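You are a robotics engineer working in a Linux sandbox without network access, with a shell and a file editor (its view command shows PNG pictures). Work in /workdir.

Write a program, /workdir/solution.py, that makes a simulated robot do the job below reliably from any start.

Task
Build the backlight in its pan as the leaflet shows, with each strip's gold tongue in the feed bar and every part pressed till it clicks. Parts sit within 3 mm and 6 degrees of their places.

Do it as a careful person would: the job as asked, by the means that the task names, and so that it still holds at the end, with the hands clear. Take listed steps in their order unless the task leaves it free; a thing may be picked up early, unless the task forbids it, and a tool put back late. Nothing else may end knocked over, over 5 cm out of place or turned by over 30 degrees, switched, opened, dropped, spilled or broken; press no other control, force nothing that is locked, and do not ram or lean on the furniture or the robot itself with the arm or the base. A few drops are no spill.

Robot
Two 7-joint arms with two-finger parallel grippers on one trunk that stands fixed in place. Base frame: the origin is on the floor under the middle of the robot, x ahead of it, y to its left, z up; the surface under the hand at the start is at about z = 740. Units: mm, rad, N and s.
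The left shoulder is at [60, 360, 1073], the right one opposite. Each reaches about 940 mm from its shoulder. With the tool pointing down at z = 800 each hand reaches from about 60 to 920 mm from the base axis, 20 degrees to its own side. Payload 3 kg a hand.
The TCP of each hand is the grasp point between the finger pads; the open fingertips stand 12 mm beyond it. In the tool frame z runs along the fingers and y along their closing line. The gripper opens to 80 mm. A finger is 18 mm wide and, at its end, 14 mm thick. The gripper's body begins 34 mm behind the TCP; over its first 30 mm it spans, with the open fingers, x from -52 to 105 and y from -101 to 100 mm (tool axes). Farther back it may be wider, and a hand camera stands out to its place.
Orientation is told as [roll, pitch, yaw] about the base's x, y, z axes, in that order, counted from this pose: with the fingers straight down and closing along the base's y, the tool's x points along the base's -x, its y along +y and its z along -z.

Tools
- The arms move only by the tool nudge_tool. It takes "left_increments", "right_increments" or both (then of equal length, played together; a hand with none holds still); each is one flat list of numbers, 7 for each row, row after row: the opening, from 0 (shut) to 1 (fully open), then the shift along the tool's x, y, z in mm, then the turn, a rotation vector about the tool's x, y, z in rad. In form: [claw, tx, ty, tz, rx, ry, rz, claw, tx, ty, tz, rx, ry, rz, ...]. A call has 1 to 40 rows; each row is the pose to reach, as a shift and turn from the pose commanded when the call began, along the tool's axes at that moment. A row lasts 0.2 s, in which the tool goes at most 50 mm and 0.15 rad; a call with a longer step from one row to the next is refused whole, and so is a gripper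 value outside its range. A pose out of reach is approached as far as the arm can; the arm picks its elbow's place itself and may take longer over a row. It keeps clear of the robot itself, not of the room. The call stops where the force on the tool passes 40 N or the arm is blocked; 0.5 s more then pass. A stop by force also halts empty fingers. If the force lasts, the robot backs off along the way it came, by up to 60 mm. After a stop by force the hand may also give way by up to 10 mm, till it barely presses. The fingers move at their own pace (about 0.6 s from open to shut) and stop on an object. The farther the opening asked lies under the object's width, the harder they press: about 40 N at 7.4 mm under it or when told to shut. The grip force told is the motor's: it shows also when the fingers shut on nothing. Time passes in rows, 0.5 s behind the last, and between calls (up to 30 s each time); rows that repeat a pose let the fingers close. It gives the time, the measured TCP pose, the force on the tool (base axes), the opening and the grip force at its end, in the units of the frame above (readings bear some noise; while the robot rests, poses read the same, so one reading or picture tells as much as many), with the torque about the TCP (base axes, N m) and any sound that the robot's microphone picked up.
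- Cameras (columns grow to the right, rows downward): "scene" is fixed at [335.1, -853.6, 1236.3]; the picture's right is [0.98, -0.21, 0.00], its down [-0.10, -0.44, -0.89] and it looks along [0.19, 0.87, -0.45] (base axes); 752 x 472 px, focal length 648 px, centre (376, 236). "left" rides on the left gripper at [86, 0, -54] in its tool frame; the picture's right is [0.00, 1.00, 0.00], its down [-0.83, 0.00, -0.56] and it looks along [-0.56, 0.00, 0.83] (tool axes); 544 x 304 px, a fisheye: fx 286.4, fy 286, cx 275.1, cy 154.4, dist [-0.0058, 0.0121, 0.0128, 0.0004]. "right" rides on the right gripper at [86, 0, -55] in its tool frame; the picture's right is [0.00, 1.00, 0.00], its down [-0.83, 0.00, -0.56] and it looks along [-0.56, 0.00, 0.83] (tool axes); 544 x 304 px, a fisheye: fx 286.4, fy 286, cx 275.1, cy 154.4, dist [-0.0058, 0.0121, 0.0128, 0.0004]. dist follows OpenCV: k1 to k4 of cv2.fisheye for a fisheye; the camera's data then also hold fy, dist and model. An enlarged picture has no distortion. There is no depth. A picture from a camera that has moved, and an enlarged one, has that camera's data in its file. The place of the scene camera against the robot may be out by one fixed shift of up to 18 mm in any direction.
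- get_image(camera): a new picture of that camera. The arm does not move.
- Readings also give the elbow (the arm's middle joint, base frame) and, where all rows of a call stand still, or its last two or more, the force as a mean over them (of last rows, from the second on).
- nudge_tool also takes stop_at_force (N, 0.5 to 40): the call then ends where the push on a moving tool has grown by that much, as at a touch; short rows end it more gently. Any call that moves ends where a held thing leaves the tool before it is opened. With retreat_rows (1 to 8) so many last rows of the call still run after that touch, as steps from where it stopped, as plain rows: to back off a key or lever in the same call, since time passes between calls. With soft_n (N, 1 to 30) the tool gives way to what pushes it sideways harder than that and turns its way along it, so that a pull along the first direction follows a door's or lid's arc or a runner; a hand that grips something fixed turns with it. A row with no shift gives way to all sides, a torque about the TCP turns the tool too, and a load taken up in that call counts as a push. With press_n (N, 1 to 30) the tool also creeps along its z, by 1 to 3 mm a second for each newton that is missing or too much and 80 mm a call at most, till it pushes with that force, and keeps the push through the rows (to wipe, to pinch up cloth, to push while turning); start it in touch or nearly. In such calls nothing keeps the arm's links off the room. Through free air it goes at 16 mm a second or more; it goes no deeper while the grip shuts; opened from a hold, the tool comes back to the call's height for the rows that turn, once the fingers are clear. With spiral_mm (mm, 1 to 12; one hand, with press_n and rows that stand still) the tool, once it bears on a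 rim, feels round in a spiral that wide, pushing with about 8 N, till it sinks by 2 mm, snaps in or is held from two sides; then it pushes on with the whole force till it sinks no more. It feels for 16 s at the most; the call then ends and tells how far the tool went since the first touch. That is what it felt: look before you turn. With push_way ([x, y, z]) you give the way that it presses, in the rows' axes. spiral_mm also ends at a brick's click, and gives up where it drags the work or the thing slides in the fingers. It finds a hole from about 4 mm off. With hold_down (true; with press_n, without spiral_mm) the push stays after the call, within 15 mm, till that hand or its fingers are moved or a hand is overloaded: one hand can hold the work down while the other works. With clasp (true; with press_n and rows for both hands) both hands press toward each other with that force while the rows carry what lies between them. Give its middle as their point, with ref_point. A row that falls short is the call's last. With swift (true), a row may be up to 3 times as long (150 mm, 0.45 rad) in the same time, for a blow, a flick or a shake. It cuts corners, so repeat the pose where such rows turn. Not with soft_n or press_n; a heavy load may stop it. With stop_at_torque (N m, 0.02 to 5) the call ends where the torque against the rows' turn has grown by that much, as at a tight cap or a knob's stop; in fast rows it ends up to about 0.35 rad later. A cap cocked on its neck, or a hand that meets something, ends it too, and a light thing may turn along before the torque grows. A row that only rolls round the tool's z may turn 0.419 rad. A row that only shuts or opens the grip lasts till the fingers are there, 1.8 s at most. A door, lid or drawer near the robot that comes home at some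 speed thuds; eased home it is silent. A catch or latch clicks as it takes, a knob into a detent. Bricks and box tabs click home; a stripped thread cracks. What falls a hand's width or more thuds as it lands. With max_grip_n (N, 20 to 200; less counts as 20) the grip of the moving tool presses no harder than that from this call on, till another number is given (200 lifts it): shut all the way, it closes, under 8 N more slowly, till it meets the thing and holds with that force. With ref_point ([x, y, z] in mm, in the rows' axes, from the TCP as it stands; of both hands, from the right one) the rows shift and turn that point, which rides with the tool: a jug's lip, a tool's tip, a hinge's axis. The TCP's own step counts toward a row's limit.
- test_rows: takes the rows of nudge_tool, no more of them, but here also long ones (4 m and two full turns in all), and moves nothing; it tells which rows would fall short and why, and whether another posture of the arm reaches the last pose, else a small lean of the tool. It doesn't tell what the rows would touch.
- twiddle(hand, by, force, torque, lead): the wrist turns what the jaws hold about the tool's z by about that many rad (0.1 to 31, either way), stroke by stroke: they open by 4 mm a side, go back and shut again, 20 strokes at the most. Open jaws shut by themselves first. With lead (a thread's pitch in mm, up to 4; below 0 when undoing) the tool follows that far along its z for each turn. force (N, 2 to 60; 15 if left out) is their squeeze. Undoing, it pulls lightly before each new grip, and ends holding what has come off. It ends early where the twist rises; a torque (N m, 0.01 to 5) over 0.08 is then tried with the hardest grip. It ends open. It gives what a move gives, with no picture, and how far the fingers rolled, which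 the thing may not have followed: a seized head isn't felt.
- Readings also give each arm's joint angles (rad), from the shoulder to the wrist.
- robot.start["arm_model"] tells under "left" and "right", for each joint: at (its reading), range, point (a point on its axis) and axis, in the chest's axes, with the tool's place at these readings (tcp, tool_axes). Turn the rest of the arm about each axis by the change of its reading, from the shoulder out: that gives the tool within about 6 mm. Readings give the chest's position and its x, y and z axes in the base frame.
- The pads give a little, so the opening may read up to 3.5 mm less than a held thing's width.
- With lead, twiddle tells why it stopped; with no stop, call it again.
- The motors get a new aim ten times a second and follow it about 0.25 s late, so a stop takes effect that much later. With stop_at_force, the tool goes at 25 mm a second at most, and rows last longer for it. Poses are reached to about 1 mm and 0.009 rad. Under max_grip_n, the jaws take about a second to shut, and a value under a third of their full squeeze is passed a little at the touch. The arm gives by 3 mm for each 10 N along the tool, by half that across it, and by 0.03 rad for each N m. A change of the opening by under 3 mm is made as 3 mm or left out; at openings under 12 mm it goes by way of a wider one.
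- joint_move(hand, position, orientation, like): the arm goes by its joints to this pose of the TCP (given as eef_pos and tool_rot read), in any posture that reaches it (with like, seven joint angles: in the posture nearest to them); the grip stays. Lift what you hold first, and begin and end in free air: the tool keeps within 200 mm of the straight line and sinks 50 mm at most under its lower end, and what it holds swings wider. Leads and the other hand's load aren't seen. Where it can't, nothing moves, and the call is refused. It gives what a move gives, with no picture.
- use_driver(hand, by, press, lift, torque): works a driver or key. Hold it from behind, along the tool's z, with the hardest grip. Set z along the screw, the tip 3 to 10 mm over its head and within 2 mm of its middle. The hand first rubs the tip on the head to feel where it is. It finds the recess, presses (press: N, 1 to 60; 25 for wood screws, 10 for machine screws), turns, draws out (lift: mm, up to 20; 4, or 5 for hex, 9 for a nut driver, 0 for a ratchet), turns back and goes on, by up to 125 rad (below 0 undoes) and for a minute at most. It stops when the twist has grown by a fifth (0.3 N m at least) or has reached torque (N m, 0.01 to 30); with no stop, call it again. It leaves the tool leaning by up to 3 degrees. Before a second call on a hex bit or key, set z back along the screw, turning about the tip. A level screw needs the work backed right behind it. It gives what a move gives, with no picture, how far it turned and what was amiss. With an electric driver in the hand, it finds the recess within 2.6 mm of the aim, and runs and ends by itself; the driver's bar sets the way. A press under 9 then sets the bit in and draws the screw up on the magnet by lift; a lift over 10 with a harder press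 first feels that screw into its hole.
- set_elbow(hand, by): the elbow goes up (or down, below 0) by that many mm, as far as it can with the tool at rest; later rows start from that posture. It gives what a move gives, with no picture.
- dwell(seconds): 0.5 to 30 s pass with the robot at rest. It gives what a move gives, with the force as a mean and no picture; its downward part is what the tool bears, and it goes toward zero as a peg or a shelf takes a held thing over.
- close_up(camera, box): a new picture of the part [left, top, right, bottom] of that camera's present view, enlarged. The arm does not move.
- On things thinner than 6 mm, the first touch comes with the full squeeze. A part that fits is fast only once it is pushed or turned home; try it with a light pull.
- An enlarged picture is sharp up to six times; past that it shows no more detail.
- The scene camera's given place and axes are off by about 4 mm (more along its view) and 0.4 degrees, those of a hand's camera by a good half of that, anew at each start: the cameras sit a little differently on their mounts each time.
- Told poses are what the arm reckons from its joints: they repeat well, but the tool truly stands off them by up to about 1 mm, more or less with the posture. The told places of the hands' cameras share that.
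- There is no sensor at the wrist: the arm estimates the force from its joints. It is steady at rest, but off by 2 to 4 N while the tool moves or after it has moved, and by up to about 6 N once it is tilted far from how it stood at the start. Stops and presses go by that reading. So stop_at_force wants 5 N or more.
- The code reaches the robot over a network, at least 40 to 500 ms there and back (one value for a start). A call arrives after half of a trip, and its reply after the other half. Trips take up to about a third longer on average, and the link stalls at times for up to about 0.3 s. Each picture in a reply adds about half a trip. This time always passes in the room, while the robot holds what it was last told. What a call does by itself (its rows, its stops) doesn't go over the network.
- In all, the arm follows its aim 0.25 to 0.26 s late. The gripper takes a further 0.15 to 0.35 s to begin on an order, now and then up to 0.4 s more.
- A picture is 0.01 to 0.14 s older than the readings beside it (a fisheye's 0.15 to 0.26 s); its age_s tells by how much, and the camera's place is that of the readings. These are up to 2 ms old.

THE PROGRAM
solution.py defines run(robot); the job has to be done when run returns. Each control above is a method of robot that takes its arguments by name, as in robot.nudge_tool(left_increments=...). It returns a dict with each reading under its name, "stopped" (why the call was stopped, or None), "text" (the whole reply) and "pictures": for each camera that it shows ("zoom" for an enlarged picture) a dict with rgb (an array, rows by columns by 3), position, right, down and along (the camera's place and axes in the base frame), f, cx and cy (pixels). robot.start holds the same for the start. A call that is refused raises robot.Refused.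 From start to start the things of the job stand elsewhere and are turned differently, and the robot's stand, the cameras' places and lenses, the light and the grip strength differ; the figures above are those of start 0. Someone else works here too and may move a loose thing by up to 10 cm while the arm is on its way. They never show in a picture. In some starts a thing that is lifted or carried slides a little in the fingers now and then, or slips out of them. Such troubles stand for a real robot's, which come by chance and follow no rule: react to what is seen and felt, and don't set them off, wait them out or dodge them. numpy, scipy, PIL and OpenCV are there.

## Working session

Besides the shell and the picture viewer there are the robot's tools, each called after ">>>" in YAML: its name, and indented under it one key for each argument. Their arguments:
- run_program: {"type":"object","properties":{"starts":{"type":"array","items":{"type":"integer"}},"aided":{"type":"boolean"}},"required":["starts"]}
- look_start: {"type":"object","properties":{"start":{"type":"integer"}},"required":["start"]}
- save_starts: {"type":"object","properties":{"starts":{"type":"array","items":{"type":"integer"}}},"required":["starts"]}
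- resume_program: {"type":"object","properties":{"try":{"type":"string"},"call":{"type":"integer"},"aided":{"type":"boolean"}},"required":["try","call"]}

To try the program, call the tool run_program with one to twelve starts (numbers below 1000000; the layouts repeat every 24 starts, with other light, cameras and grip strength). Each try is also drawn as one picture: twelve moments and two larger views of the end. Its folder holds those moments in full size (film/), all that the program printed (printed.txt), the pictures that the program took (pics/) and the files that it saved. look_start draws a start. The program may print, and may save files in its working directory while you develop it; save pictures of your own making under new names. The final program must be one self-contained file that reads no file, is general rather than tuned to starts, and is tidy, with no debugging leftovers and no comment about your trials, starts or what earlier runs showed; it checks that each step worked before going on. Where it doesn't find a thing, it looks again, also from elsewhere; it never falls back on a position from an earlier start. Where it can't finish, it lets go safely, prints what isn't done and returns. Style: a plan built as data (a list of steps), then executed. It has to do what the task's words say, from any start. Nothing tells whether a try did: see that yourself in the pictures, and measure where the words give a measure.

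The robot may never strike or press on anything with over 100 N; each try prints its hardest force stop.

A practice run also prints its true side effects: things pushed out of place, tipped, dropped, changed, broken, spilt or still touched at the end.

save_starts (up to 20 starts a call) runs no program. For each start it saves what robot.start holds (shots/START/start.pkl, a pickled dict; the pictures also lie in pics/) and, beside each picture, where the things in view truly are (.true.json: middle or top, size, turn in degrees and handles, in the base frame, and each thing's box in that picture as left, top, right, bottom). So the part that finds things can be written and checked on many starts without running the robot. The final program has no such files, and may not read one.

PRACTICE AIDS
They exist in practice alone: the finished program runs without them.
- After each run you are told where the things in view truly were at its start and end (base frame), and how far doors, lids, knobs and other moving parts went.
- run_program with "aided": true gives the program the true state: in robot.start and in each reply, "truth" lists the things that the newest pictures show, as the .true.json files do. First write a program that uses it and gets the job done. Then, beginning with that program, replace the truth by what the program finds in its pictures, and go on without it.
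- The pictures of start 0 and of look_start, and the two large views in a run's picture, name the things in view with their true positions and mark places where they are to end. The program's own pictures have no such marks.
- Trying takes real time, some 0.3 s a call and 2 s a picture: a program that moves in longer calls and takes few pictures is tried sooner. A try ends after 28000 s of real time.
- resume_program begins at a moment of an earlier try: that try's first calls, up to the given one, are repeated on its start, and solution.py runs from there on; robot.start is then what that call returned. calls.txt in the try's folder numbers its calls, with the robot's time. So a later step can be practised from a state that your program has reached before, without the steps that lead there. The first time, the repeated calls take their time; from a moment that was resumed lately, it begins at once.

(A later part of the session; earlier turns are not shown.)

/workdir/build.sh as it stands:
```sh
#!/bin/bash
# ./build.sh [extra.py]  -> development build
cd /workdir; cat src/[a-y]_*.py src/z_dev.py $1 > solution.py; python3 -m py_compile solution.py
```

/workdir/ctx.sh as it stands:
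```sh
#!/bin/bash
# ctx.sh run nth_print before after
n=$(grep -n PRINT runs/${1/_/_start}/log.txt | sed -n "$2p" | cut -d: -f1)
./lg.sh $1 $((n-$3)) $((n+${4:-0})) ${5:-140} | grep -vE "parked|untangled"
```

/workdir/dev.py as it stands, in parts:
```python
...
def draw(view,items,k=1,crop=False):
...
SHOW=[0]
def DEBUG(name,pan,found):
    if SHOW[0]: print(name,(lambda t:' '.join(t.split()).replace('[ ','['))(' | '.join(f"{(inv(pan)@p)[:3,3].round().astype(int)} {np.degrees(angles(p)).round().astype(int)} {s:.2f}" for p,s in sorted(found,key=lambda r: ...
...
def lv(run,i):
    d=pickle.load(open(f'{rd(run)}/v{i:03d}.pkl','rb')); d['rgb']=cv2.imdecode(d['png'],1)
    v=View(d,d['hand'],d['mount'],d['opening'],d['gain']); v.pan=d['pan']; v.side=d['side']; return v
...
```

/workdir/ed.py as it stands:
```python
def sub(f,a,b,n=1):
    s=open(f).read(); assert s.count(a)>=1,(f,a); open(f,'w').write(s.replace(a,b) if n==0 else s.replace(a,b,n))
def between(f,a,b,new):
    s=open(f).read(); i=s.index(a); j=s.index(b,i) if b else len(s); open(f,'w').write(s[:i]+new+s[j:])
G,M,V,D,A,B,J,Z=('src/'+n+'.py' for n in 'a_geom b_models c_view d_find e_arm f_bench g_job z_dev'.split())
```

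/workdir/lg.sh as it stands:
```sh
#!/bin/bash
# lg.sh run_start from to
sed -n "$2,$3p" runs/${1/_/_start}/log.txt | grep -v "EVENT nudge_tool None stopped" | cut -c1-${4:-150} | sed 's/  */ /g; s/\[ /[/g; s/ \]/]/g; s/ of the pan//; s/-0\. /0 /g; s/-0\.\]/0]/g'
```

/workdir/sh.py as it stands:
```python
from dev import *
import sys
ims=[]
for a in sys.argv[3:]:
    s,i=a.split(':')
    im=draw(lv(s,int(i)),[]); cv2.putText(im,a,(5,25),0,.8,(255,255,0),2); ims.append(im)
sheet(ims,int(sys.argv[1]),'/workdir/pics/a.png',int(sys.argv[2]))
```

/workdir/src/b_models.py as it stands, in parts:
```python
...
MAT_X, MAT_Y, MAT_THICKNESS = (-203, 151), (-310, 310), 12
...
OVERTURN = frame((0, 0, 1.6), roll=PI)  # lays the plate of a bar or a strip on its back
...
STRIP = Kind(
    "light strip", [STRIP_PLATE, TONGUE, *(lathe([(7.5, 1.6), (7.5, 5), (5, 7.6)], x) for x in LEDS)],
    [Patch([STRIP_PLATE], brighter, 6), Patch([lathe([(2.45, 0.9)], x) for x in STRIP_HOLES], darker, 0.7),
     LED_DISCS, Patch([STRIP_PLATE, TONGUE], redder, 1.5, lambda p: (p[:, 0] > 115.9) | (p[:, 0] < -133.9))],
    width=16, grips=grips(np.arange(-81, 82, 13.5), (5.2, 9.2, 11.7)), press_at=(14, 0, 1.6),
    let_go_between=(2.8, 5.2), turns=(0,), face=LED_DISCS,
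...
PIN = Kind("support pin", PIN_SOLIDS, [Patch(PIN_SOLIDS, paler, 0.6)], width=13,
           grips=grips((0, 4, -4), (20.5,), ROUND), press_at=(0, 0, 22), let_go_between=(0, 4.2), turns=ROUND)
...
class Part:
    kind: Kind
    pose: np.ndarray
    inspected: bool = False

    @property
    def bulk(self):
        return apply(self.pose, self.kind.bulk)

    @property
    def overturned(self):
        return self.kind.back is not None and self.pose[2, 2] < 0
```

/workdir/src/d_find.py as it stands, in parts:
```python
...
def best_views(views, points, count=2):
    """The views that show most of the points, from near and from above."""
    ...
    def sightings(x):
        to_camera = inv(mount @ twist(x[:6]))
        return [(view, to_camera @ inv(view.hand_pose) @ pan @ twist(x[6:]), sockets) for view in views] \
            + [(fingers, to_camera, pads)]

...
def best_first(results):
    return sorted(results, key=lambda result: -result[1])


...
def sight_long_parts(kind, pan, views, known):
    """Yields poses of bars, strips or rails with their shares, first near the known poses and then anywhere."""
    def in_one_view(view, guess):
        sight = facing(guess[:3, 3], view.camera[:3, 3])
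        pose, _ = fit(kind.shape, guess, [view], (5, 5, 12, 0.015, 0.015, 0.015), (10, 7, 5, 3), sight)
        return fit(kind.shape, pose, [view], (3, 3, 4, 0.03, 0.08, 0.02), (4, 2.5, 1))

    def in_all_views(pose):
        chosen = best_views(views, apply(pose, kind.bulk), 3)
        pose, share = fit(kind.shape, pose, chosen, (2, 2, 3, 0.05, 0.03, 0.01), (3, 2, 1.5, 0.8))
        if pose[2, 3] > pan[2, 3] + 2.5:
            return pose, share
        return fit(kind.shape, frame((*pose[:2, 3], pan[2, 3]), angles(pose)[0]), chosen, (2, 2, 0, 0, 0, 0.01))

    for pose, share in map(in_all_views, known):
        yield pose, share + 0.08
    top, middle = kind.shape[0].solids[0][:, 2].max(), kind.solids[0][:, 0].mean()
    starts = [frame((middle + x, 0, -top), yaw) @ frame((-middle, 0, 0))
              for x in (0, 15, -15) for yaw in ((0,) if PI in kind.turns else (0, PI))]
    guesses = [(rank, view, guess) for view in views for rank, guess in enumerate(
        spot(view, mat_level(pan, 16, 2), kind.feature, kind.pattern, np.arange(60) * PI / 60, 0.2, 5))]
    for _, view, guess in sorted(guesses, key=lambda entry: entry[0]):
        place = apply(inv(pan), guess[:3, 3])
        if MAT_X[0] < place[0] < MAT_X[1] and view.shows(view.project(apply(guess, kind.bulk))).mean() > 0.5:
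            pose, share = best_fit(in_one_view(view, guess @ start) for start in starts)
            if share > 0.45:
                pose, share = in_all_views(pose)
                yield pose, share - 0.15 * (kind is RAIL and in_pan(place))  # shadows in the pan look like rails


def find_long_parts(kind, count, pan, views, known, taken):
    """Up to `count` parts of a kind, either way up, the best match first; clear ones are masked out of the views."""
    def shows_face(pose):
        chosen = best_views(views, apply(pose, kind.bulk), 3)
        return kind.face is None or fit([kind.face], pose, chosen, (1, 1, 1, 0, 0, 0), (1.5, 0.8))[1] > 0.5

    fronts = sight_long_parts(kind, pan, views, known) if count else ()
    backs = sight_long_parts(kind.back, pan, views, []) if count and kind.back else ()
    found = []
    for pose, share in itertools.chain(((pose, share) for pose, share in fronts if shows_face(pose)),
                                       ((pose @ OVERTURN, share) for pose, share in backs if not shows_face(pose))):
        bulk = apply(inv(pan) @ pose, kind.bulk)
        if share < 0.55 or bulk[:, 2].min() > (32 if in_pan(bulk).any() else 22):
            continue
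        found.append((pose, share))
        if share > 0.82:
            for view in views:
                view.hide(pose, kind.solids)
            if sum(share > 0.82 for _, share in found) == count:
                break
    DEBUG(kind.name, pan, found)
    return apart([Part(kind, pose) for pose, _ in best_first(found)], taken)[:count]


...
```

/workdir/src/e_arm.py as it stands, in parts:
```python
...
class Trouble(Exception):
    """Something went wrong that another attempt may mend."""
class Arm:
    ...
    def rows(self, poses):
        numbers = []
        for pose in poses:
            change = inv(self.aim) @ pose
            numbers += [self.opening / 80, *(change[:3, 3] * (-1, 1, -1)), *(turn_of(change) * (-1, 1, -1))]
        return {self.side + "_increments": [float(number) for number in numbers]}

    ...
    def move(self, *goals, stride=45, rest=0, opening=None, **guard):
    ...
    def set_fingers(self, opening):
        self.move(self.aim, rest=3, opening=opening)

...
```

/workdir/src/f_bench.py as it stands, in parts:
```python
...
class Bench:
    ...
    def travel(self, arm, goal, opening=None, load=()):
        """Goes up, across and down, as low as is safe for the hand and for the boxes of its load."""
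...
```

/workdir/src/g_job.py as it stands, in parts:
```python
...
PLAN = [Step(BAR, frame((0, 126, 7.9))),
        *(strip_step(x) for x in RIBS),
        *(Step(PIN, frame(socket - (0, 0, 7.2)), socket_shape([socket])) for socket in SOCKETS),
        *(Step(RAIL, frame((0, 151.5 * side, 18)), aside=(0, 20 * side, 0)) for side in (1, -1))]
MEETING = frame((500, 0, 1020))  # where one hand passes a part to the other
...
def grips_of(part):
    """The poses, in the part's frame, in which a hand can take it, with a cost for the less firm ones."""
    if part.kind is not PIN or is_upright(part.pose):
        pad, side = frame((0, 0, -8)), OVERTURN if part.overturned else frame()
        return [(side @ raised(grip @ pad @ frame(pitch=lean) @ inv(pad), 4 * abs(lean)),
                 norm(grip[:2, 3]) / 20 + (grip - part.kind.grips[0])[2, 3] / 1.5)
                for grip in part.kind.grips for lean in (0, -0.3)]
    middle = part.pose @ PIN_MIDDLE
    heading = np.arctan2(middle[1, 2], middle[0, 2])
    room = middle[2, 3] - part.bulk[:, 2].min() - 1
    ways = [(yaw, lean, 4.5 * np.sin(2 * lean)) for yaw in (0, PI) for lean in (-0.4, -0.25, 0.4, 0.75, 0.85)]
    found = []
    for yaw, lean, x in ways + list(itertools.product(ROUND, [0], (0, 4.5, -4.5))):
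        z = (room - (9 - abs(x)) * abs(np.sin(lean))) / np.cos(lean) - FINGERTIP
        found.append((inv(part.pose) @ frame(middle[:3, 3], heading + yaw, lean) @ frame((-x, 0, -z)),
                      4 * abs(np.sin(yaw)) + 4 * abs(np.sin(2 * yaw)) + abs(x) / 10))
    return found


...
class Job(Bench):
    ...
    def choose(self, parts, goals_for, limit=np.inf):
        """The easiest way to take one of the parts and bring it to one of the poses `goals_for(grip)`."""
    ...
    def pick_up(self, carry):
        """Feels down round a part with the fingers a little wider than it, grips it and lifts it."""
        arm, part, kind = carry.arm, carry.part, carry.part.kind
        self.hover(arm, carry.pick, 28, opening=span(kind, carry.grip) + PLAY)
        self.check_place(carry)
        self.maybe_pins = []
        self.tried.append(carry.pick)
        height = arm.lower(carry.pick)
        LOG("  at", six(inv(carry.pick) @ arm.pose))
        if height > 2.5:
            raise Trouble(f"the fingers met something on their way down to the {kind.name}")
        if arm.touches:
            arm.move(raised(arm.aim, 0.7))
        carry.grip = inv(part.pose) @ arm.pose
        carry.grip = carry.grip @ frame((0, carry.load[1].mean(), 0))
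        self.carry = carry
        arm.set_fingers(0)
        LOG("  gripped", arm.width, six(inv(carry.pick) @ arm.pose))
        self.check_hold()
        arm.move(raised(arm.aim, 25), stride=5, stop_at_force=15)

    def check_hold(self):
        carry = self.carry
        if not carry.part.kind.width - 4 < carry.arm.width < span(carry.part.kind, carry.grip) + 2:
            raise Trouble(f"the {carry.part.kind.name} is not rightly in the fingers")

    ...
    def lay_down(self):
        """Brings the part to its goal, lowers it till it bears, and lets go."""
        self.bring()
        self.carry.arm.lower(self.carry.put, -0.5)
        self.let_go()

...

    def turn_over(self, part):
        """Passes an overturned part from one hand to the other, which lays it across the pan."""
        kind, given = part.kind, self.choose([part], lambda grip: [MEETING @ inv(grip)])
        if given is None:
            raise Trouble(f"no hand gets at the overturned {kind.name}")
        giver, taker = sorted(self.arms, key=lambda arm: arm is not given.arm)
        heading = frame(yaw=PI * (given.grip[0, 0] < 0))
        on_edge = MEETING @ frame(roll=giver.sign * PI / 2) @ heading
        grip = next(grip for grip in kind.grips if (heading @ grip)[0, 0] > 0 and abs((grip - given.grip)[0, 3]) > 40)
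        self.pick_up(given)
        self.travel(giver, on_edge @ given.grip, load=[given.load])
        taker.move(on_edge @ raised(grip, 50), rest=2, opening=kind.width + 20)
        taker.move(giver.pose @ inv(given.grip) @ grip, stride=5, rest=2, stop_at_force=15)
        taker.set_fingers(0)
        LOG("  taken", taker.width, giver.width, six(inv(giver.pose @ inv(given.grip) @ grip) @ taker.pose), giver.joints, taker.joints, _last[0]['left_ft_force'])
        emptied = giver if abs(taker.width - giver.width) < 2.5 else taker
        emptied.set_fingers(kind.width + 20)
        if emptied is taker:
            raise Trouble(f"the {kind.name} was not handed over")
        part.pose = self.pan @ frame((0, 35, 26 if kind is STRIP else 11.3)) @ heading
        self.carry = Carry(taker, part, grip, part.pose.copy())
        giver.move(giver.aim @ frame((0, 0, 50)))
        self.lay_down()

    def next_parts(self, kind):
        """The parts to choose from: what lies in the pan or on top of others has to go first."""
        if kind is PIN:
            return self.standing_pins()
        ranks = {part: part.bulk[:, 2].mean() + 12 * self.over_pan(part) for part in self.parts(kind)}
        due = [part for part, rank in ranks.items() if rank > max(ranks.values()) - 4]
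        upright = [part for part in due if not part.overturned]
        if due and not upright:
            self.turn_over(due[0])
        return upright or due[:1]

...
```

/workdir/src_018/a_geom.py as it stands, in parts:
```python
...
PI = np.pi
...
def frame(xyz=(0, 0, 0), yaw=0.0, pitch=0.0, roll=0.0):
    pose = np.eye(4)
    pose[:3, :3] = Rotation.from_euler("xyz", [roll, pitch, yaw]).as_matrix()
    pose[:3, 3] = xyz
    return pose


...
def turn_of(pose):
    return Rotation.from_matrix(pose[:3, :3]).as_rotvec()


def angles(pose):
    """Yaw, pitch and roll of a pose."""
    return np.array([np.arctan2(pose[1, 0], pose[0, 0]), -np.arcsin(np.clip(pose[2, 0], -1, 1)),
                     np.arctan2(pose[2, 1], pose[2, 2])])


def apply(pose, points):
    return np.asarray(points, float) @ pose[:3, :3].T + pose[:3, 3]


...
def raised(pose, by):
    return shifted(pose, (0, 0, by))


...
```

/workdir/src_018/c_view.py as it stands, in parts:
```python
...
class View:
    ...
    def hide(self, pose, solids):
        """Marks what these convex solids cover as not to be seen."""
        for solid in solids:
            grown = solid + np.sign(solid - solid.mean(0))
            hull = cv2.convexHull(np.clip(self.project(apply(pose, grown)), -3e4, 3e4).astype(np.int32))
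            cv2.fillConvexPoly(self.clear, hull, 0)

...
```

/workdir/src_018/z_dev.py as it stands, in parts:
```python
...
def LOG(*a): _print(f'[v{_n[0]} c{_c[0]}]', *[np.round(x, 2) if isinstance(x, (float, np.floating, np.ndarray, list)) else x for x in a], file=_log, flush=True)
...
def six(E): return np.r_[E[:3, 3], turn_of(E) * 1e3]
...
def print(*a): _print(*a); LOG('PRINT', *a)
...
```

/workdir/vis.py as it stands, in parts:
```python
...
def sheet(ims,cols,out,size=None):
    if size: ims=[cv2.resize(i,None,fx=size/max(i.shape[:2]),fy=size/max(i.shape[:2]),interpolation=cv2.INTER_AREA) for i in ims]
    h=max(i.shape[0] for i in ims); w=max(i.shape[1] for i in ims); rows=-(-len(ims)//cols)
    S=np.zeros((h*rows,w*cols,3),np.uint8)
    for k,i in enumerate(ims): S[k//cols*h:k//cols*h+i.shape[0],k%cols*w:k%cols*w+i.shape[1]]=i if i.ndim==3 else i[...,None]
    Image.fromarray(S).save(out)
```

View /workdir/pics/a.png

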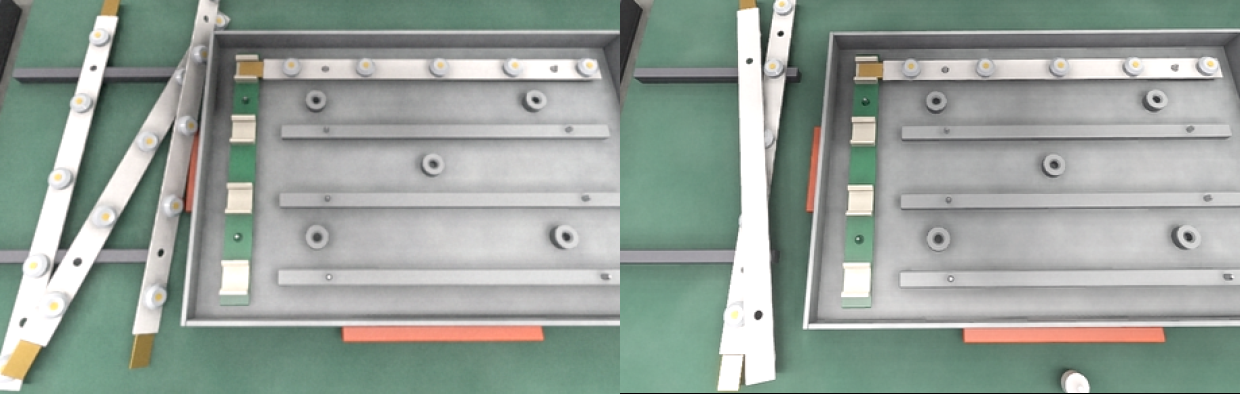

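```bash
cd /workdir && export OMP_NUM_THREADS=1 OPENBLAS_NUM_THREADS=1; cat > t18.py <<'E'
from dev import *
import sys
SHOW[0]=7
for a in sys.argv[1:]:
    r,e,n=a.split(':'); e=int(e); n=int(n); V=[lv(r,i) for i in range(e-9,e+1)]; pan=V[0].pan; t=time.time()
    S=[Part(s.kind,pan@s.seat) for s in PLAN[:5-n]]
    for v in V:
        for p in S: v.hide(p.pose,p.kind.solids)
    P=find_long_parts(STRIP,n,pan,V,[],S); print(a,len(P),round(time.time()-t))
E
python3 t18.py 020_135:34:3 020_142:34:3 > /tmp/a.txt & sleep 3; sed -i 's/for x in (0, 15, -15) for yaw/for x in (0, 15, -15, 30, -30) for yaw/' src/d_find.py; python3 t18.py 020_135:34:3 020_135:58:2 020_142:34:3 018_99:34:3 019_9:29:4; wait; cat /tmp/a.txt
```

```text
light strip [4 243 13] [-3 0 0] 0.94 | [3 196 16] [159 -2 178] 0.58 | [2 194 21] [158 1 178] 0.58 | [3 196 16] [159 -2 177] 0.57
020_135:34:3 2 24
light strip [1 193 18] [160 -1 178] 0.62 | [1 194 15] [162 -4 177] 0.61 | [1 194 15] [162 -4 177] 0.61
020_135:58:2 1 24
light strip [4 -194 12] [0 0 0] 0.99 | [6 197 21] [10 0 180] 0.99 | [3 193 12] [180 0 0] 0.76 | [3 193 12] [180 0 0] 0.75
020_142:34:3 2 22
light strip [4 193 12] [-180 0 0] 0.99 | [4 239 12] [0 0 0] 0.99 | [8 -140 32] [-6 -2 -180] 0.79 | [-22 -137 31] [174 2 -179] 0.66 | [-22 -137 31] [174 2 -180] 0.66 | [-22 -137 31] [174 2 180] 0.66
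018_99:34:3 3 17
light strip [4 194 13] [-180 0 0] 0.98 | [4 286 12] [180 0 0] 0.98 | [4 240 13] [0 0 0] 0.96 | [1 35 32] [0 -2 180] 0.74 | [1 35 32] [0 -2 180] 0.73 | [-29 35 31] [-180 2 -180] 0.60
019_9:29:4 4 21
light strip [4 243 13] [-3 0 0] 0.94 | [3 196 16] [159 -2 178] 0.58 | [2 194 21] [158 1 178] 0.58 | [3 196 16] [159 -2 177] 0.57
020_135:34:3 2 18
light strip [4 -194 12] [0 0 0] 0.99 | [6 197 21] [10 0 180] 0.99 | [3 193 12] [180 0 0] 0.76 | [3 193 12] [180 0 0] 0.75
020_142:34:3 2 18
```

```bash
cd /workdir && export OMP_NUM_THREADS=1 OPENBLAS_NUM_THREADS=1; python3 - <<'E'
from dev import *
SHOW[0]=14
V=[lv('020_135',i) for i in range(25,35)]; pan=V[0].pan
F=[(p,s) for p,s in sight_long_parts(STRIP,pan,V,[]) if 150<(inv(pan)@p)[1,3]<235]
DEBUG('s',pan,F)
p=[p for p,s in best_first(F) if abs(np.sin(angles(p)[0]))>.25]
p=p[0] if p else pan@frame((3,196,15),np.radians(159))
sheet([draw(v,[(p,STRIP.shape)],2,True) for v in best_views(V,apply(p,STRIP.bulk),3)],3,'pics/a.png',600)
E
```

```text
s [3 196 15] [159 -2 -2] 0.40 | [12 164 14] [174 2 -8] 0.38 | [3 197 13] [159 -3 -3] 0.38 | [12 166 16] [175 3 2] 0.37 | [61 150 23] [-90 0 0] 0.12
```

View /workdir/pics/a.png

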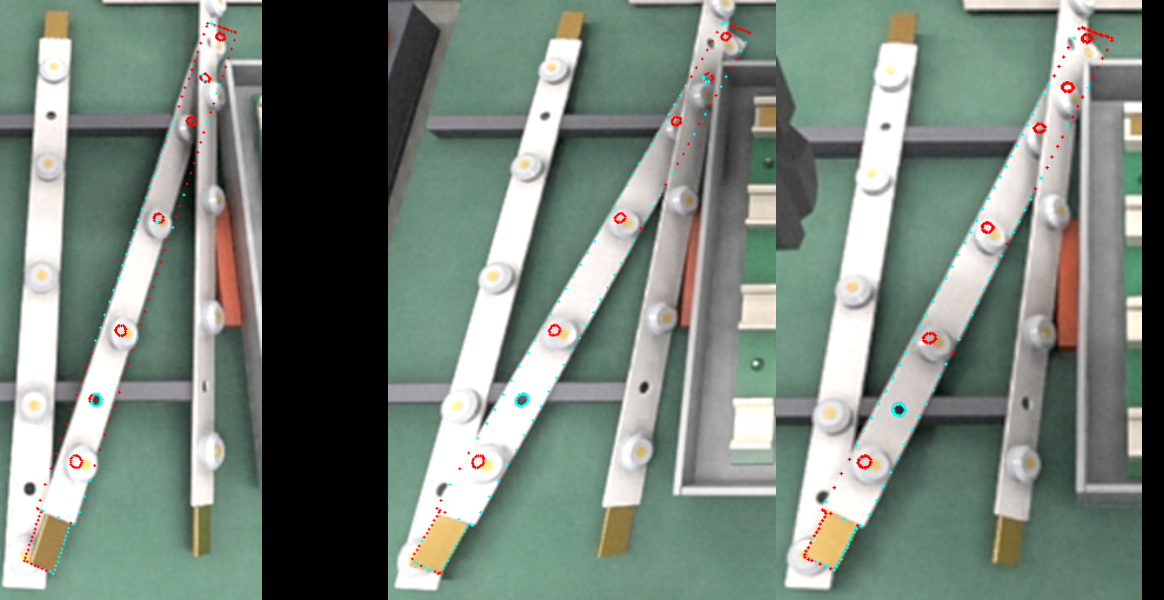

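```bash
cd /workdir && export OMP_NUM_THREADS=1 OPENBLAS_NUM_THREADS=1; python3 - <<'E'
from ed import *
between(D,'    starts = [frame((middle','    guesses = [(rank','''    starts = [frame((middle + x, 0, -top), yaw, roll=roll) @ frame((-middle, 0, 0))
              for roll in (0, 0.55, -0.55) for x in (0, 15, -15) for yaw in ((0,) if PI in kind.turns else (0, PI))]
''')
sub(D,'(3, 3, 4, 0.03, 0.08, 0.02)','(3, 3, 4, 0.06, 0.08, 0.02)')
sub(D,'(2, 2, 3, 0.05, 0.03, 0.01)','(2, 2, 3, 0.08, 0.03, 0.01)')
sub(M,'''    @property
    def overturned(self):''','''    @property
    def cant(self):
        """By how much a long part is rolled off its underside, unless that is little."""
        roll = angles(self.pose)[2]
        return roll if abs(roll) > 0.2 else 0

    @property
    def overturned(self):''')
sub(J,'OVERTURN if part.overturned else frame()','frame((0, 0, 0.8), roll=-part.cant) @ frame((0, 0, -0.8))')
between(J,'    def turn_over(self, part):','    def next_parts','''    def hand_over(self, heading):
        """Holds an overturned part out on edge, so that the other hand can take it from its top."""
        given, kind = self.carry, self.carry.part.kind
        giver, taker = sorted(self.arms, key=lambda arm: arm is not given.arm)
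        on_edge = MEETING @ frame(roll=giver.sign * PI / 2) @ heading
        grip = next(grip for grip in kind.grips if (heading @ grip)[0, 0] > 0 and abs((grip - given.grip)[0, 3]) > 40)
        self.travel(giver, on_edge @ given.grip, load=[given.load])
        taker.move(on_edge @ raised(grip, 50), rest=2, opening=kind.width + 20)
        taker.move(giver.pose @ inv(given.grip) @ grip, stride=5, rest=2, stop_at_force=15)
        taker.set_fingers(0)
        LOG("  taken", taker.width, giver.width, six(inv(giver.pose @ inv(given.grip) @ grip) @ taker.pose), giver.joints, taker.joints, _last[0]['left_ft_force'])
        if not kind.width - 4 < taker.width < kind.width + 2:
            taker.set_fingers(kind.width + 20)
            raise Trouble(f"the {kind.name} was not handed over")
        self.carry = replace(given, arm=taker, grip=grip)
        giver.set_fingers(kind.width + 20)
        giver.move(giver.aim @ frame((0, 0, 50)))

    def lay_flat(self, part):
        """Lays a canted or overturned part across the pan, the right way up."""
        carry = self.choose([part], lambda grip: [MEETING @ inv(grip)])
        if carry is None:
            raise Trouble(f"no hand gets at the fallen {part.kind.name}")
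        self.pick_up(carry)
        heading = frame(yaw=PI * (carry.grip[0, 0] < 0))
        if part.overturned:
            self.hand_over(heading)
        else:
            carry.grip = frame(roll=part.cant) @ carry.grip
        self.carry.goal = self.pan @ frame((0, 38, 26 if part.kind is STRIP else 11.3)) @ heading
        part.pose = self.carry.goal.copy()
        self.lay_down()

''')
sub(J,'''        upright = [part for part in due if not part.overturned]
        if due and not upright:
            self.turn_over(due[0])
        return upright or due[:1]''','''        flat = [part for part in due if not part.cant]
        if due and not flat:
            self.lay_flat(due[0])
        return flat or due[:1]''')
E
python3 t18.py 020_135:34:3 020_135:58:2 020_135:116:1 > /tmp/a.txt & python3 t18.py 020_142:34:3 018_99:34:3 019_9:29:4; wait; cat /tmp/a.txt
```

```text
light strip [4 -194 12] [0 0 0] 0.99 | [6 197 21] [10 0 179] 0.99 | [3 193 12] [180 0 0] 0.76 | [3 193 12] [180 0 0] 0.75 | [150 73 10] [90 0 -144] 0.74 | [154 75 5] [90 0 -147] 0.72 | [146 76 15] [-90 -1 144] 0.65
020_142:34:3 3 36
light strip [4 193 12] [-180 0 0] 0.99 | [4 239 12] [0 0 0] 0.99 | [8 -140 32] [-6 -2 -180] 0.79 | [8 -140 32] [-6 -2 -161] 0.76 | [8 -139 32] [-6 -2 162] 0.70 | [145 -86 18] [90 0 -145] 0.68 | [148 -76 14] [90 0 -147] 0.65
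018_99:34:3 3 32
light strip [4 194 13] [-180 0 0] 0.98 | [4 286 12] [180 0 0] 0.98 | [4 240 13] [0 0 0] 0.96 | [1 35 32] [0 -2 179] 0.74 | [1 35 32] [0 -2 179] 0.73 | [1 34 32] [0 -2 -162] 0.60
019_9:29:4 4 34
light strip [4 243 13] [-3 0 0] 0.94 | [13 168 14] [175 4 -50] 0.90 | [3 197 13] [159 -4 -36] 0.76 | [3 197 13] [159 -4 -36] 0.76 | [3 197 13] [159 -4 -36] 0.76 | [3 197 13] [159 -4 -36] 0.76 | [3 197 14] [159 -4 173] 0.73
020_135:34:3 3 32
light strip [12 169 13] [176 3 -44] 0.93 | [1 195 13] [162 -4 -34] 0.78 | [1 195 13] [162 -4 -34] 0.78 | [1 195 13] [162 -4 -34] 0.78 | [1 195 13] [162 -4 -34] 0.78 | [1 194 14] [162 -4 173] 0.78 | [151 75 9] [-90 0 145] 0.65
020_135:58:2 2 32
light strip [10 177 9] [171 -4 0] 0.99
020_135:116:1 1 5
```

```bash
cd /workdir && export OMP_NUM_THREADS=1 OPENBLAS_NUM_THREADS=1; python3 - <<'E'
from ed import *
sub(M,'return roll if abs(roll) > 0.2 else 0','return roll if abs(roll) > 0.2 and self.kind is not PIN else 0')
sub(J,'''        self.check_hold()
        arm.move(raised(arm.aim, 25)''','''        if not part.cant:
            self.check_hold()
        arm.move(raised(arm.aim, 25)''')
sub(D,'if MAT_X[0] < place[0] < MAT_X[1] and','if MAT_X[0] < place[0] < MAT_X[1] - 20 and')
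sub(D,'''    fronts = sight_long_parts(kind, pan, views, known) if count else ()
    backs = sight_long_parts(kind.back, pan, views, []) if count and kind.back else ()
    found = []
    for pose, share in itertools.chain(((pose, share) for pose, share in fronts if shows_face(pose)),
                                       ((pose @ OVERTURN, share) for pose, share in backs if not shows_face(pose))):
''','''    def sightings():
        for pose, share in sight_long_parts(kind, pan, views, known):
            yield pose, share * shows_face(pose)
        for pose, share in sight_long_parts(kind.back, pan, views, []) if kind.back else ():
            yield pose @ OVERTURN, 0.9 * share * (not shows_face(pose))

    found = []
    for pose, share in sightings() if count else ():
''')
E
python3 t18.py 020_135:58:2 019_9:29:4 > /tmp/a.txt & python3 t18.py 020_142:34:3 018_99:34:3; wait; cat /tmp/a.txt; ./ctx.sh 020_137 2 46 14 | grep -vE "  (pan|at) " | cut -c1-130 | awk 'NR<=16 || NR>36'
```

```text
light strip [4 -194 12] [0 0 0] 0.99 | [6 197 21] [10 0 179] 0.89 | [3 193 12] [180 0 0] 0.76 | [3 193 12] [180 0 0] 0.75
020_142:34:3 2 27
light strip [4 193 12] [-180 0 0] 0.99 | [4 239 12] [0 0 0] 0.99 | [8 -140 32] [-6 -2 -180] 0.71 | [8 -140 32] [-6 -2 -161] 0.68 | [8 -139 32] [-6 -2 162] 0.63
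018_99:34:3 3 26
light strip [12 169 13] [176 3 -44] 0.93 | [1 195 13] [162 -4 -34] 0.78 | [1 195 13] [162 -4 -34] 0.78 | [1 195 13] [162 -4 -34] 0.78 | [1 195 13] [162 -4 -34] 0.78 | [1 194 14] [162 -4 173] 0.70
020_135:58:2 2 27
light strip [4 194 13] [-180 0 0] 0.98 | [4 286 12] [180 0 0] 0.98 | [4 240 13] [0 0 0] 0.96 | [1 35 32] [0 -2 179] 0.66 | [1 35 32] [0 -2 179] 0.65
019_9:29:4 4 32
[v40 c216] press 24 0.32 [0.09 0.13] 1 [-1.1 0.4 3.2]
[v40 c217] support pin at (48, 75)
[v42 c222] pin [-124.85 34.76 11.71] [0. 0. 1.] 0.98
[v44 c226] pin [-166.84 8.78 11.67] [0. 0. 1.] 0.96
[v46 c230] pin [-201.79 1.67 11.5] [0. 0. 1.] 0.96
[v48 c234] pin [-197.95 147.71 11.67] [0. 0. 1.] 0.98
[v50 c239] pin [-158.31 -257.3 11.49] [0. 0. 1.] 0.99
[v50 c239] option 0.36 right [0. 20.5] [-124.85 34.76 20.51 0. 0] [48. 75. 25.3 0 0]
[v51 c242] pre [0.22 0.67 -0.37 0. 0. 0.] 1.0
[v51 c247] at [0.53 -0.4 0.32 -2. 3. 0.]
[v51 c248] gripped 12.0 [0. -0.52 0 0 0. 0.]
[v52 c251] hold [-0.01 0 2.02 0. 0. 0.] 0.62
[v52 c251] pan [-1.18 0.48 -0.15 0. 0. -0.24] 0.59
[v52 c256] down 1.11 [0.28 0.2 1.12 0 -2. 1.79] 5
[v52 c261] press 24 -0.19 [0.51 0.82] 1 [2.6 -0.4 4.2]
[v52 c262] support pin at (48, -85)
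[v57 c315] at [-0.47 0.24 -0.15 2. -3. 2.]
[v57 c316] gripped 11.8 [0.1 0.26 0.2 0. 0 0.]
[v58 c319] hold [0 0 -0.42 0. 0. 0] 0.98
[v58 c319] pan [0.33 -0.13 0.05 0. 0. -0.29] 0.66
[v58 c322] down 0.63 [0.15 -0.23 0.63 -0.01 1. -2.21] 8
[v58 c328] press 24 -0.3 [0.98 0.75] 1 [1. -0.7 4.6]
[v58 c329] support pin at (-48, -85)
[v58 c329] option 0.57 right [0. 20.5] [-156.96 -257.83 20.29 0.79 0] [-48. -85. 25.3 0 0]
[v59 c332] pre [-0.78 0.86 0.02 0. 0. 0.] 0.0
[v59 c332] PRINT support pin at (-48, -85): the support pin is no longer where it was seen
[v69 c353] pan [0.26 0.1 0. 0. 0. 1.3] 0.69
[v69 c353] survey rail(3,-242,0) rail(3,-288,0) pin(-108,-208,0) 5
[v69 c353] support pin at (-48, -85)
[v71 c358] pin [-106.64 -208.83 6.5] [0.69 0.73 0.] 0.9
[v71 c358] option 30.84 right [-6.7 11.7] [-106.64 -208.83 13.2 -3.12 0] [-145. -265. 13.2 -1.57 0.]
[v71 c359] right hand would fall short: row 4, 5, 6 (row 4: joint 7 at its end (1 is at the shoulder); short by 0.0 mm and 0.279 r
[v71 c360] right hand would fall short: row 4, 5 (row 4: joint 7 at its end (1 is at the shoulder); short by 0.0 mm and 0.279 rad;
[v71 c360] option 31.19 right [-6.7 11.7] [-106.64 -208.83 13.2 -2.85 0] [-145. -265. 13.2 -1.57 0.]
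[v72 c364] pre [0.46 0.28 -0.42 0. 0. 0] 1.0
[v72 c374] at [-0.12 -0.87 -0.18 0. -4. 1.48]
[v72 c375] gripped 14.2 [0.12 0.26 0 0 0. 0]
[v74 c391] pin [-146.39 -263.08 6.5] [-0.6 0.8 0.] 0.95
```

```bash
cd /workdir && ./ctx.sh 020_137 3 34 22 | grep -vE "  (pan|at) " | cut -c1-130 | awk 'NR<=13 || NR>32'; grep -h "  hold" runs/020*/log.txt | sed 's/[][]/ /g' | awk '$4==0 && $5==0 && $7==0 {print int($6+10.5)-10}' | sort -n | uniq -c | tr '\n' ' '
```

```text
[v72 c374] at [-0.12 -0.87 -0.18 0. -4. 1.48]
[v72 c375] gripped 14.2 [0.12 0.26 0 0 0. 0]
[v74 c391] pin [-146.39 -263.08 6.5] [-0.6 0.8 0.] 0.95
[v74 c391] option 11.64 right [-9.56 14.47] [-148.04 -260.86 16.06 2.21 0.75] [-169.79 -172.63 22.46 0. -0.42]
[v75 c395] pre [0.88 -0.19 0.27 0 0 0.] 0.95
[v75 c402] at [0.03 0.33 0.13 1.92 -0.98 5.46]
[v75 c403] gripped 11.8 [-0.07 0.37 0.07 0. 0 0]
[v76 c407] hold [0.05 0 0.05 0 0 0] 0.83
[v76 c407] holder [0. -1.49 0.14] 0.91 0.4
[v76 c412] down 12.49 [5.95 -0.71 11.02 -4.8 -0.22 -0.72] 9
[v77 c414] hold [0.03 0 0.03 0. 0 0.] 0.7
[v77 c414] holder [-0.33 -1.32 -0.08] 0.87 0.4
[v77 c418] down 8.82 [5.09 -0.18 7.74 -5.58 7.77 2.05] 9
[v84 c474] holder [-0.33 -1.38 0.17] 0.89 0.4
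[v84 c484] down 9.07 [1.34 0.39 8. -6.01 9.79 -3.43] 9
[v84 c485] PRINT support pin at (-48, -85): the support pin does not go into its seat
[v94 c522] pan [0.07 0.03 0. 0. 0. -0.83] 0.69
[v94 c522] survey rail(3,-243,0) rail(3,-288,0) pin(-146,-264,0) 5
[v94 c522] support pin at (-48, -85)
[v96 c527] pin [-146.37 -263.81 6.5] [-0.6 0.8 0.] 0.9
[v96 c527] option 23.75 right [-9.56 14.47] [-148.03 -261.59 16.06 2.21 0.75] [-169.29 -216.67 22.38 -0.52 -0.42]
[v97 c531] pre [0.92 -0.18 0.07 0. 0. 0] 0.93
[v97 c541] at [-0.89 -0.07 -0.13 0.24 2.01 4.03]
[v97 c542] gripped 11.8 [-0.13 0.01 0.02 0 0. 0.]
[v98 c546] hold [0.1 0 0.09 0 0. 0] 0.82
[v98 c546] holder [-0.03 -0.93 0.45] 0.92 0.4
[v98 c548] down 0.64 [0.26 0.21 0.58 2.43 -1.22 -2.54] 9
[v100 c555] pin [-164.8 -220.47 14.4] [0. 0. 1.] 0.97
[v100 c555] option 0.46 right [0. 20.5] [-164.8 -220.47 23.2 -0.52 0] [-48. -85. 25.3 0 0]
[v101 c558] pre [0.53 -0.07 -0.24 0. 0. 0.] 0.94
[v101 c565] at [-0.23 -0.11 0.2 -2. 0. -3.4]
[v101 c566] gripped 11.8 [0. -0.12 0 0. 0 0.]
[v102 c569] hold [0. 0. -0.23 0 0. 0.] 0.98
[v102 c569] pan [-0.05 -0.31 0. 0. 0. -0.32] 0.65
[v102 c574] down 0.63 [0.35 0.24 0.63 6.99 -4.01 -4.95] 9
[v102 c579] press 24 -0.25 [0.91 0.86] 1 [-1. -0.8 3.5]
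     13 0      30 1       4 2 
```

```bash
cd /workdir && export OMP_NUM_THREADS=1 OPENBLAS_NUM_THREADS=1; grep -h -B1 "fall short" runs/020*/log.txt runs/018*/log.txt | grep -v "^--" | sed 's/  */ /g; s/(1 is at the shoulder)//; s/hand would fall short//' | awk '/option/{print substr($0,1,140); n=0; next} n++<1' | cut -c1-200 | head -24; python3 sh.py 4 380 020_137:76 020_137:77 020_137:84 020_137:98
```

```text
[v30 c75] option 7.33 left [0. 7.2] [-145.56 129.51 15.33 -1.39 0.08] [ 0. 126. 15.1 3.14 -0. ]
[v30 c76] left : row 5, 6 (row 5: joint 7 at its end ; short by 10.0 mm and 0.698 rad; another posture of the arm reaches the last pose)
[v45 c155] option 4.13 left [40.5 5.2] [ 43.37 242.17 17.66 3.09 -0. ] [24. 38.5 16.7 -1.57 -0. ]
[v45 c156] left : row 4, 5, 6 (row 4: joint 7 at its end ; short by 5.0 mm and 0.611 rad; another posture of the arm reaches the last pose)
[v62 c391] option 4.69 right [70. 14.] [ 74.12 -288.01 14. 3.14 -0. ] [ -70. -151.5 32. -0. -0. ]
[v62 c392] right : row 4, 5, 6 (row 4: joint 7 at its end ; short by 8.0 mm and 0.384 rad; another posture of the arm reaches the last pose)
[v71 c358] option 30.84 right [-6.7 11.7] [-106.64 -208.83 13.2 -3.12 -0. ] [-145. -265. 13.2 -1.57 0. ]
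[v71 c359] right : row 4, 5, 6 (row 4: joint 7 at its end ; short by 0.0 mm and 0.279 rad; another posture of the arm reaches the last pose)
[v47 c298] option 20.67 right [-6.7 11.7] [-145.09 -28.47 13.2 -2.74 -0. ] [-145. -265. 13.2 -1.57 0. ]
[v47 c299] right : row 4, 5, 6 (row 4: joint 7 at its end ; short by 3.0 mm and 0.367 rad; another posture of the arm reaches the last pose)
[v47 c300] option 21.2 right [-6.7 16.2] [-140.96 -26.7 13.2 -2.74 -0. ] [-145. -260.5 13.2 -1.57 0. ]
[v47 c301] right : row 4, 5, 6 (row 4: joint 7 at its end ; short by 3.0 mm and 0.367 rad; another posture of the arm reaches the last pose)
[v47 c302] option 22.01 right [-6.7 7.2] [-149.23 -30.25 13.2 -2.74 -0. ] [-145. -269.5 13.2 -1.57 0. ]
[v47 c303] right : row 4, 5, 6 (row 4: joint 7 at its end ; short by 3.0 mm and 0.367 rad; another posture of the arm reaches the last pose)
[v47 c304] option 22.36 right [-8.55 11.66] [-145.13 -28.49 15.05 -2.74 -0.25] [-145. 245.04 15.05 1.57 -0.25]
[v47 c305] right : row 4, 5, 6 (row 4: joint 2, 7 at its end ; short by 2.0 mm and 0.401 rad; another posture of the arm reaches the last pose)
[v47 c306] option 23.76 right [-6.7 11.7] [-145.09 -28.47 13.2 -3. -0. ] [-145. -265. 13.2 -1.57 0. ]
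[v47 c307] right : row 4, 5, 6 (row 4: joint 7 at its end ; short by 4.0 mm and 0.628 rad; another posture of the arm reaches the last pose)
[v47 c308] option 24.26 right [-6.7 11.7] [-145.09 -28.47 13.2 -2.48 -0. ] [-145. -265. 13.2 -1.57 0. ]
[v47 c309] right : row 4, 5 (row 4: joint 7 at its end ; short by 2.0 mm and 0.105 rad; another posture of the arm reaches the last pose)
[v47 c310] option 24.28 right [-6.7 16.05] [-140.64 -27.83 13.2 -3. -0. ] [-145. -260.5 13.2 -1.57 0. ]
[v47 c311] right : row 4, 5, 6 (row 4: joint 7 at its end ; short by 4.0 mm and 0.628 rad; another posture of the arm reaches the last pose)
[v47 c312] option 24.55 right [-6.7 7.35] [-149.55 -29.12 13.2 -3. -0. ] [-145. -269.5 13.2 -1.57 0. ]
[v47 c313] right : row 4, 5, 6 (row 4: joint 7 at its end ; short by 5.0 mm and 0.646 rad; another posture of the arm reaches the last pose)
```

View /workdir/pics/a.png

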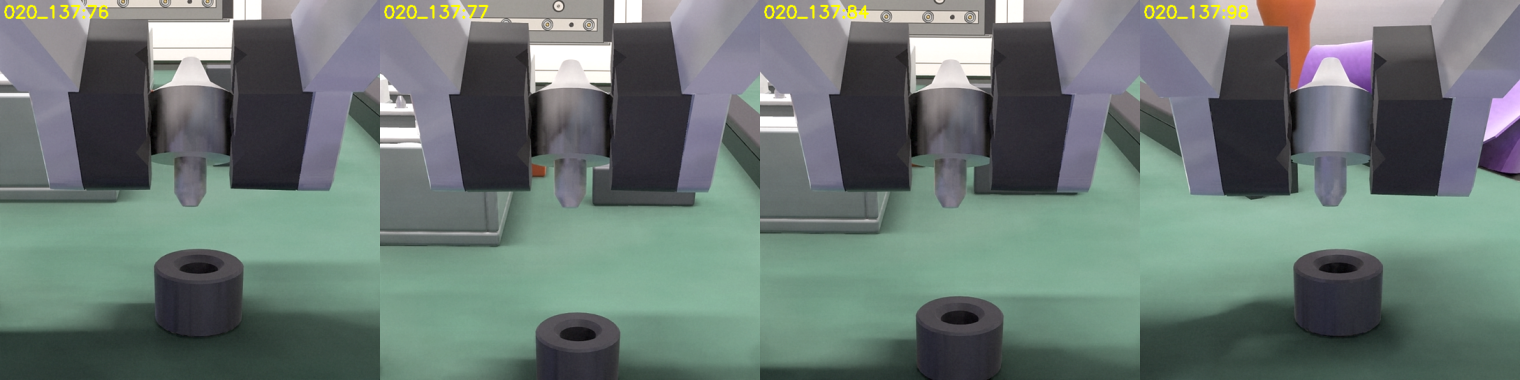

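```bash
cd /workdir && export OMP_NUM_THREADS=1 OPENBLAS_NUM_THREADS=1; python3 - <<'E'
from ed import *
between(A,'    def rows(self, poses):','    def reaches','''    def rows(self, poses):
        """The rows for a series of poses; their turns run on past half a turn."""
        numbers, last = [], np.zeros(3)
        for pose in poses:
            change = inv(self.aim) @ pose
            turn = turn_of(change)
            last = min(turn, turn * (1 - 2 * PI / max(norm(turn), 1e-9)), key=lambda way: norm(way - last))
            numbers += [self.opening / 80, *(change[:3, 3] * (-1, 1, -1)), *(last * (-1, 1, -1))]
        return {self.side + "_increments": [float(number) for number in numbers]}

''')
from dev import *
for i in (76,77,78,79,80,84,98):
    v=lv('020_137',i); print(i,(inv(v.pan)@v.hand_pose)[:3,3],angles(v.hand_pose))
E
cat > x_probe.py <<'E'

def _run(robot):
    s = robot.start; print(s['text'][:900])
    R = frame((0,0,0), *s['right_tool_rot'][::-1])[:3,:3] if 'right_tool_rot' in s else frame(pitch=-.42)[:3,:3]
    d = R.T @ (0,0,-1.) * (-1,1,-1)
    for k in range(2):
        r = robot.nudge_tool(right_increments=[float(x) for i in range(1,6) for x in (0,*(d*2*i),0,0,0)], stop_at_force=10); print(r['text'][:900])
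    B.append(type('J',(),{'seated':[]}))
E
./build.sh x_probe.py; sed -n '405,420p' runs/020_start137/calls.txt | tr '\n' ';'
```

```text
76 [-171.11 -172.77   37.66] [ 0.   -0.42  0.  ]
77 [-170.61 -172.27   49.36] [ 0.01 -0.41 -0.01]
78 [-168.31 -171.76   47.16] [ 0.01 -0.41 -0.01]
79 [-168.42 -170.96   50.96] [ 0.01 -0.41  0.  ]
80 [-168.51 -171.96   46.76] [ 0.01 -0.41 -0.01]
84 [-168.31 -172.16   45.26] [ 0.01 -0.42 -0.01]
98 [-169.53 -215.93   36.76] [-0.51 -0.42 -0.  ]
405 770.9 s nudge_tool;406 772.6 s nudge_tool;407 772.8 s close_up;408 774.2 s nudge_tool;409 775.5 s nudge_tool;410 776.8 s nudge_tool;411 778.0 s nudge_tool;412 779.3 s nudge_tool;413 780.9 s nudge_tool;414 781.1 s close_up;415 782.5 s nudge_tool;416 784.8 s nudge_tool;417 786.0 s nudge_tool;418 787.5 s nudge_tool;419 789.2 s nudge_tool;420 789.3 s close_up;
```

>>> resume_program:
  try: "020_start137"
  call: 411

```text
start 137: the program ran to its end; ended at 781 s after 2 calls; force stops 0; side effects: bl pin4 is still touched; picture: runs/021_start137/film.png
truly, at the start (base frame, mm): green feed bar middle [419.0, 40.0, 769.0], turned 0.0 degrees; short light strip middle [589.0, 104.0, 768.0], turned 0.0 degrees; short light strip middle [589.0, 150.0, 768.0], turned -180.0 degrees; short light strip middle [589.0, 196.0, 768.0], turned 0.0 degrees; short light strip middle [589.0, -284.0, 768.0], turned -180.0 degrees; white support pin middle [388.0, 59.0, 763.0], turned -114.0 degrees; white support pin middle [419.0, -80.0, 763.0], turned -137.0 degrees; white support pin middle [461.0, -54.0, 763.0], turned -88.0 degrees; white support pin middle [384.0, -87.0, 763.0], turned 110.0 degrees; white support pin middle [427.0, -347.0, 763.0], turned 138.0 degrees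; black end rail middle [587.0, -332.0, 758.0], turned -90.0 degrees; black end rail middle [587.0, -378.0, 758.0], turned -90.0 degrees; backlight pan middle [585.0, -90.0, 765.0], turned -90.0 degrees; blue screen spray middle [422.0, -440.0, 795.0], turned -90.0 degrees; orange dust blower middle [732.0, -455.0, 792.0], turned -90.0 degrees; green job board middle [657.0, -90.0, 752.0], turned -90.0 degrees
truly, at the end (base frame, mm): green feed bar middle [585.0, 37.0, 765.0], turned -90.0 degrees; short light strip middle [513.0, -91.0, 768.0], turned -90.0 degrees; short light strip middle [561.0, -91.0, 768.0], turned -90.0 degrees; short light strip middle [609.0, -91.0, 768.0], turned -90.0 degrees; short light strip middle [657.0, -91.0, 768.0], turned -90.0 degrees; white support pin middle [537.0, -14.0, 768.0], turned -114.0 degrees; white support pin middle [633.0, -174.0, 768.0], turned -136.0 degrees; white support pin middle [633.0, -14.0, 768.0], turned -84.0 degrees; white support pin middle [585.0, -94.0, 768.0], turned 110.0 degrees; white support pin middle [423.0, -263.0, 775.0], turned 98.0 degrees; black end rail middle [587.0, -332.0, 758.0], turned -90.0 degrees; black end rail middle [587.0, -378.0, 758.0], turned -90.0 degrees; blue screen spray middle [422.0, -440.0, 795.0], turned -90.0 degrees; yellow swab tube middle [418.0, -498.0, 780.0], turned -90.0 degrees; backlight pan middle [585.0, -89.0, 765.0], turned -90.0 degrees; purple screen cloth middle [563.0, -500.0, 759.0], its own corners [[495.0, -409.0, 759.0], [568.0, -491.0, 741.0], [616.0, -545.0, 741.0], [592.0, -397.0, 740.0]], 24% lying open
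04, -0.15]
left_gripper_width: 80.0
left_finger_force: 0.1
left_joint angles: [0.311, -0.963, -0.642, 2.779, -0.552, 1.272, 0.086]
left_elbow: [-136.0, 475.0, 1308.0]
right_eef_pos: [414.5, -264.0, 790.2]
right_tool_rot: [0.005, -0.42, 0.002]
right_ft_force: [-0.1, 0.7, -0.5]
right_mean force: [0.06, 0.66, -0.61]
right_ft_torque: [0.06, -0.07, -0.04]
right_gripper_width: 11.8
right_finger_force: 38.4
right_joint angles: [0.785, 0.407, -0.424, 2.948, 0.0, -0.569, 0.421]
right_elbow: [220.7, -247.1, 1333.8]
right joints allow a turn about the tool's z of: [1.745, -4.014]
chest position: [-0.1, 0.1, 1073.0]
chest axes: [[1.0, 0.0, 0.0], [0.0, 1.0, 0.0], [0.0, 0.0, 1.0]]
t: 779.2
left_eef_pos: [340.3, 478.6, 1052.7]
left_tool_rot: [0.01, 0.005, -0.004]
left_ft_force: [-1.7, -0.4, 2.8]
left_ft_torque: [-0.01, 0.04, -0.16]
left_gripper_width: 80.0
left_finger_force: 0.0
left_joint angles: [0.311, -0.963, -0.642, 2.779, -0.552, 1.272, 0.086]
left_elbow: [-136.0, 475.0, 1308.0]
right_eef_pos: [414.4, -263.9, 789.1]
right_tool_rot: [-0.003, -0.423, 0.005]
right_ft_force: [0.0, 1.0, -0.5]
right_ft_torque: [0.02, -0.21, -0.08]
right_gripper_width: 11.8
right_finger_force: 39.0
right_joint angles: [0.798, 0.414, -0.426, 2.946, 0.014, -0.571, 0.417]
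right_elbow: [220.9, -244.0, 1332.1]
right hand out of reach, approached as far as the arm can: row 2 (row 2: joint 6 at its end (1 is at the shoulder); short by 3.0 mm and 0.0 rad)
right joints allow a turn about the tool's z of: [1.92, -4.189]
chest position: [-0.2, 0.2, 1073.0]
chest axes: [[1.0, 0.0, 0.0001], [0.0
t: 780.9
left_eef_pos: [340.2, 478.4, 1052.8]
left_tool_rot: [0.01, 0.005, -0.004]
left_ft_force: [-2.1, -0.6, 3.2]
left_ft_torque: [-0.02, 0.02, -0.14]
left_gripper_width: 80.0
left_finger_force: 0.0
left_joint angles: [0.311, -0.963, -0.642, 2.779, -0.552, 1.272, 0.086]
left_elbow: [-136.0, 475.0, 1308.0]
right_eef_pos: [415.6, -263.2, 782.2]
right_tool_rot: [-0.009, -0.414, 0.009]
right_ft_force: [0.4, -0.8, 0.0]
right_ft_torque: [0.2, 0.03, 0.04]
right_gripper_width: 11.8
right_finger_force: 39.1
right_joint angles: [0.787, 0.44, -0.415, 2.93, 0.007, -0.571, 0.426]
right_elbow: [226.7, -239.9, 1326.9]
right hand out of reach, approached as far as the arm can: row 5 (row 5: joint 6 at its end (1 is at the shoulder); short by 4.0 mm and 0.017 rad)
right joints allow a turn about the tool's z of: [1.92, -4.189]
chest position: [-0.2, 0.1, 1073.0]
chest axes: [[1.0, 0.0, 0.0001], [0.0, 1
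seated 0 real 4 cpu 1
```

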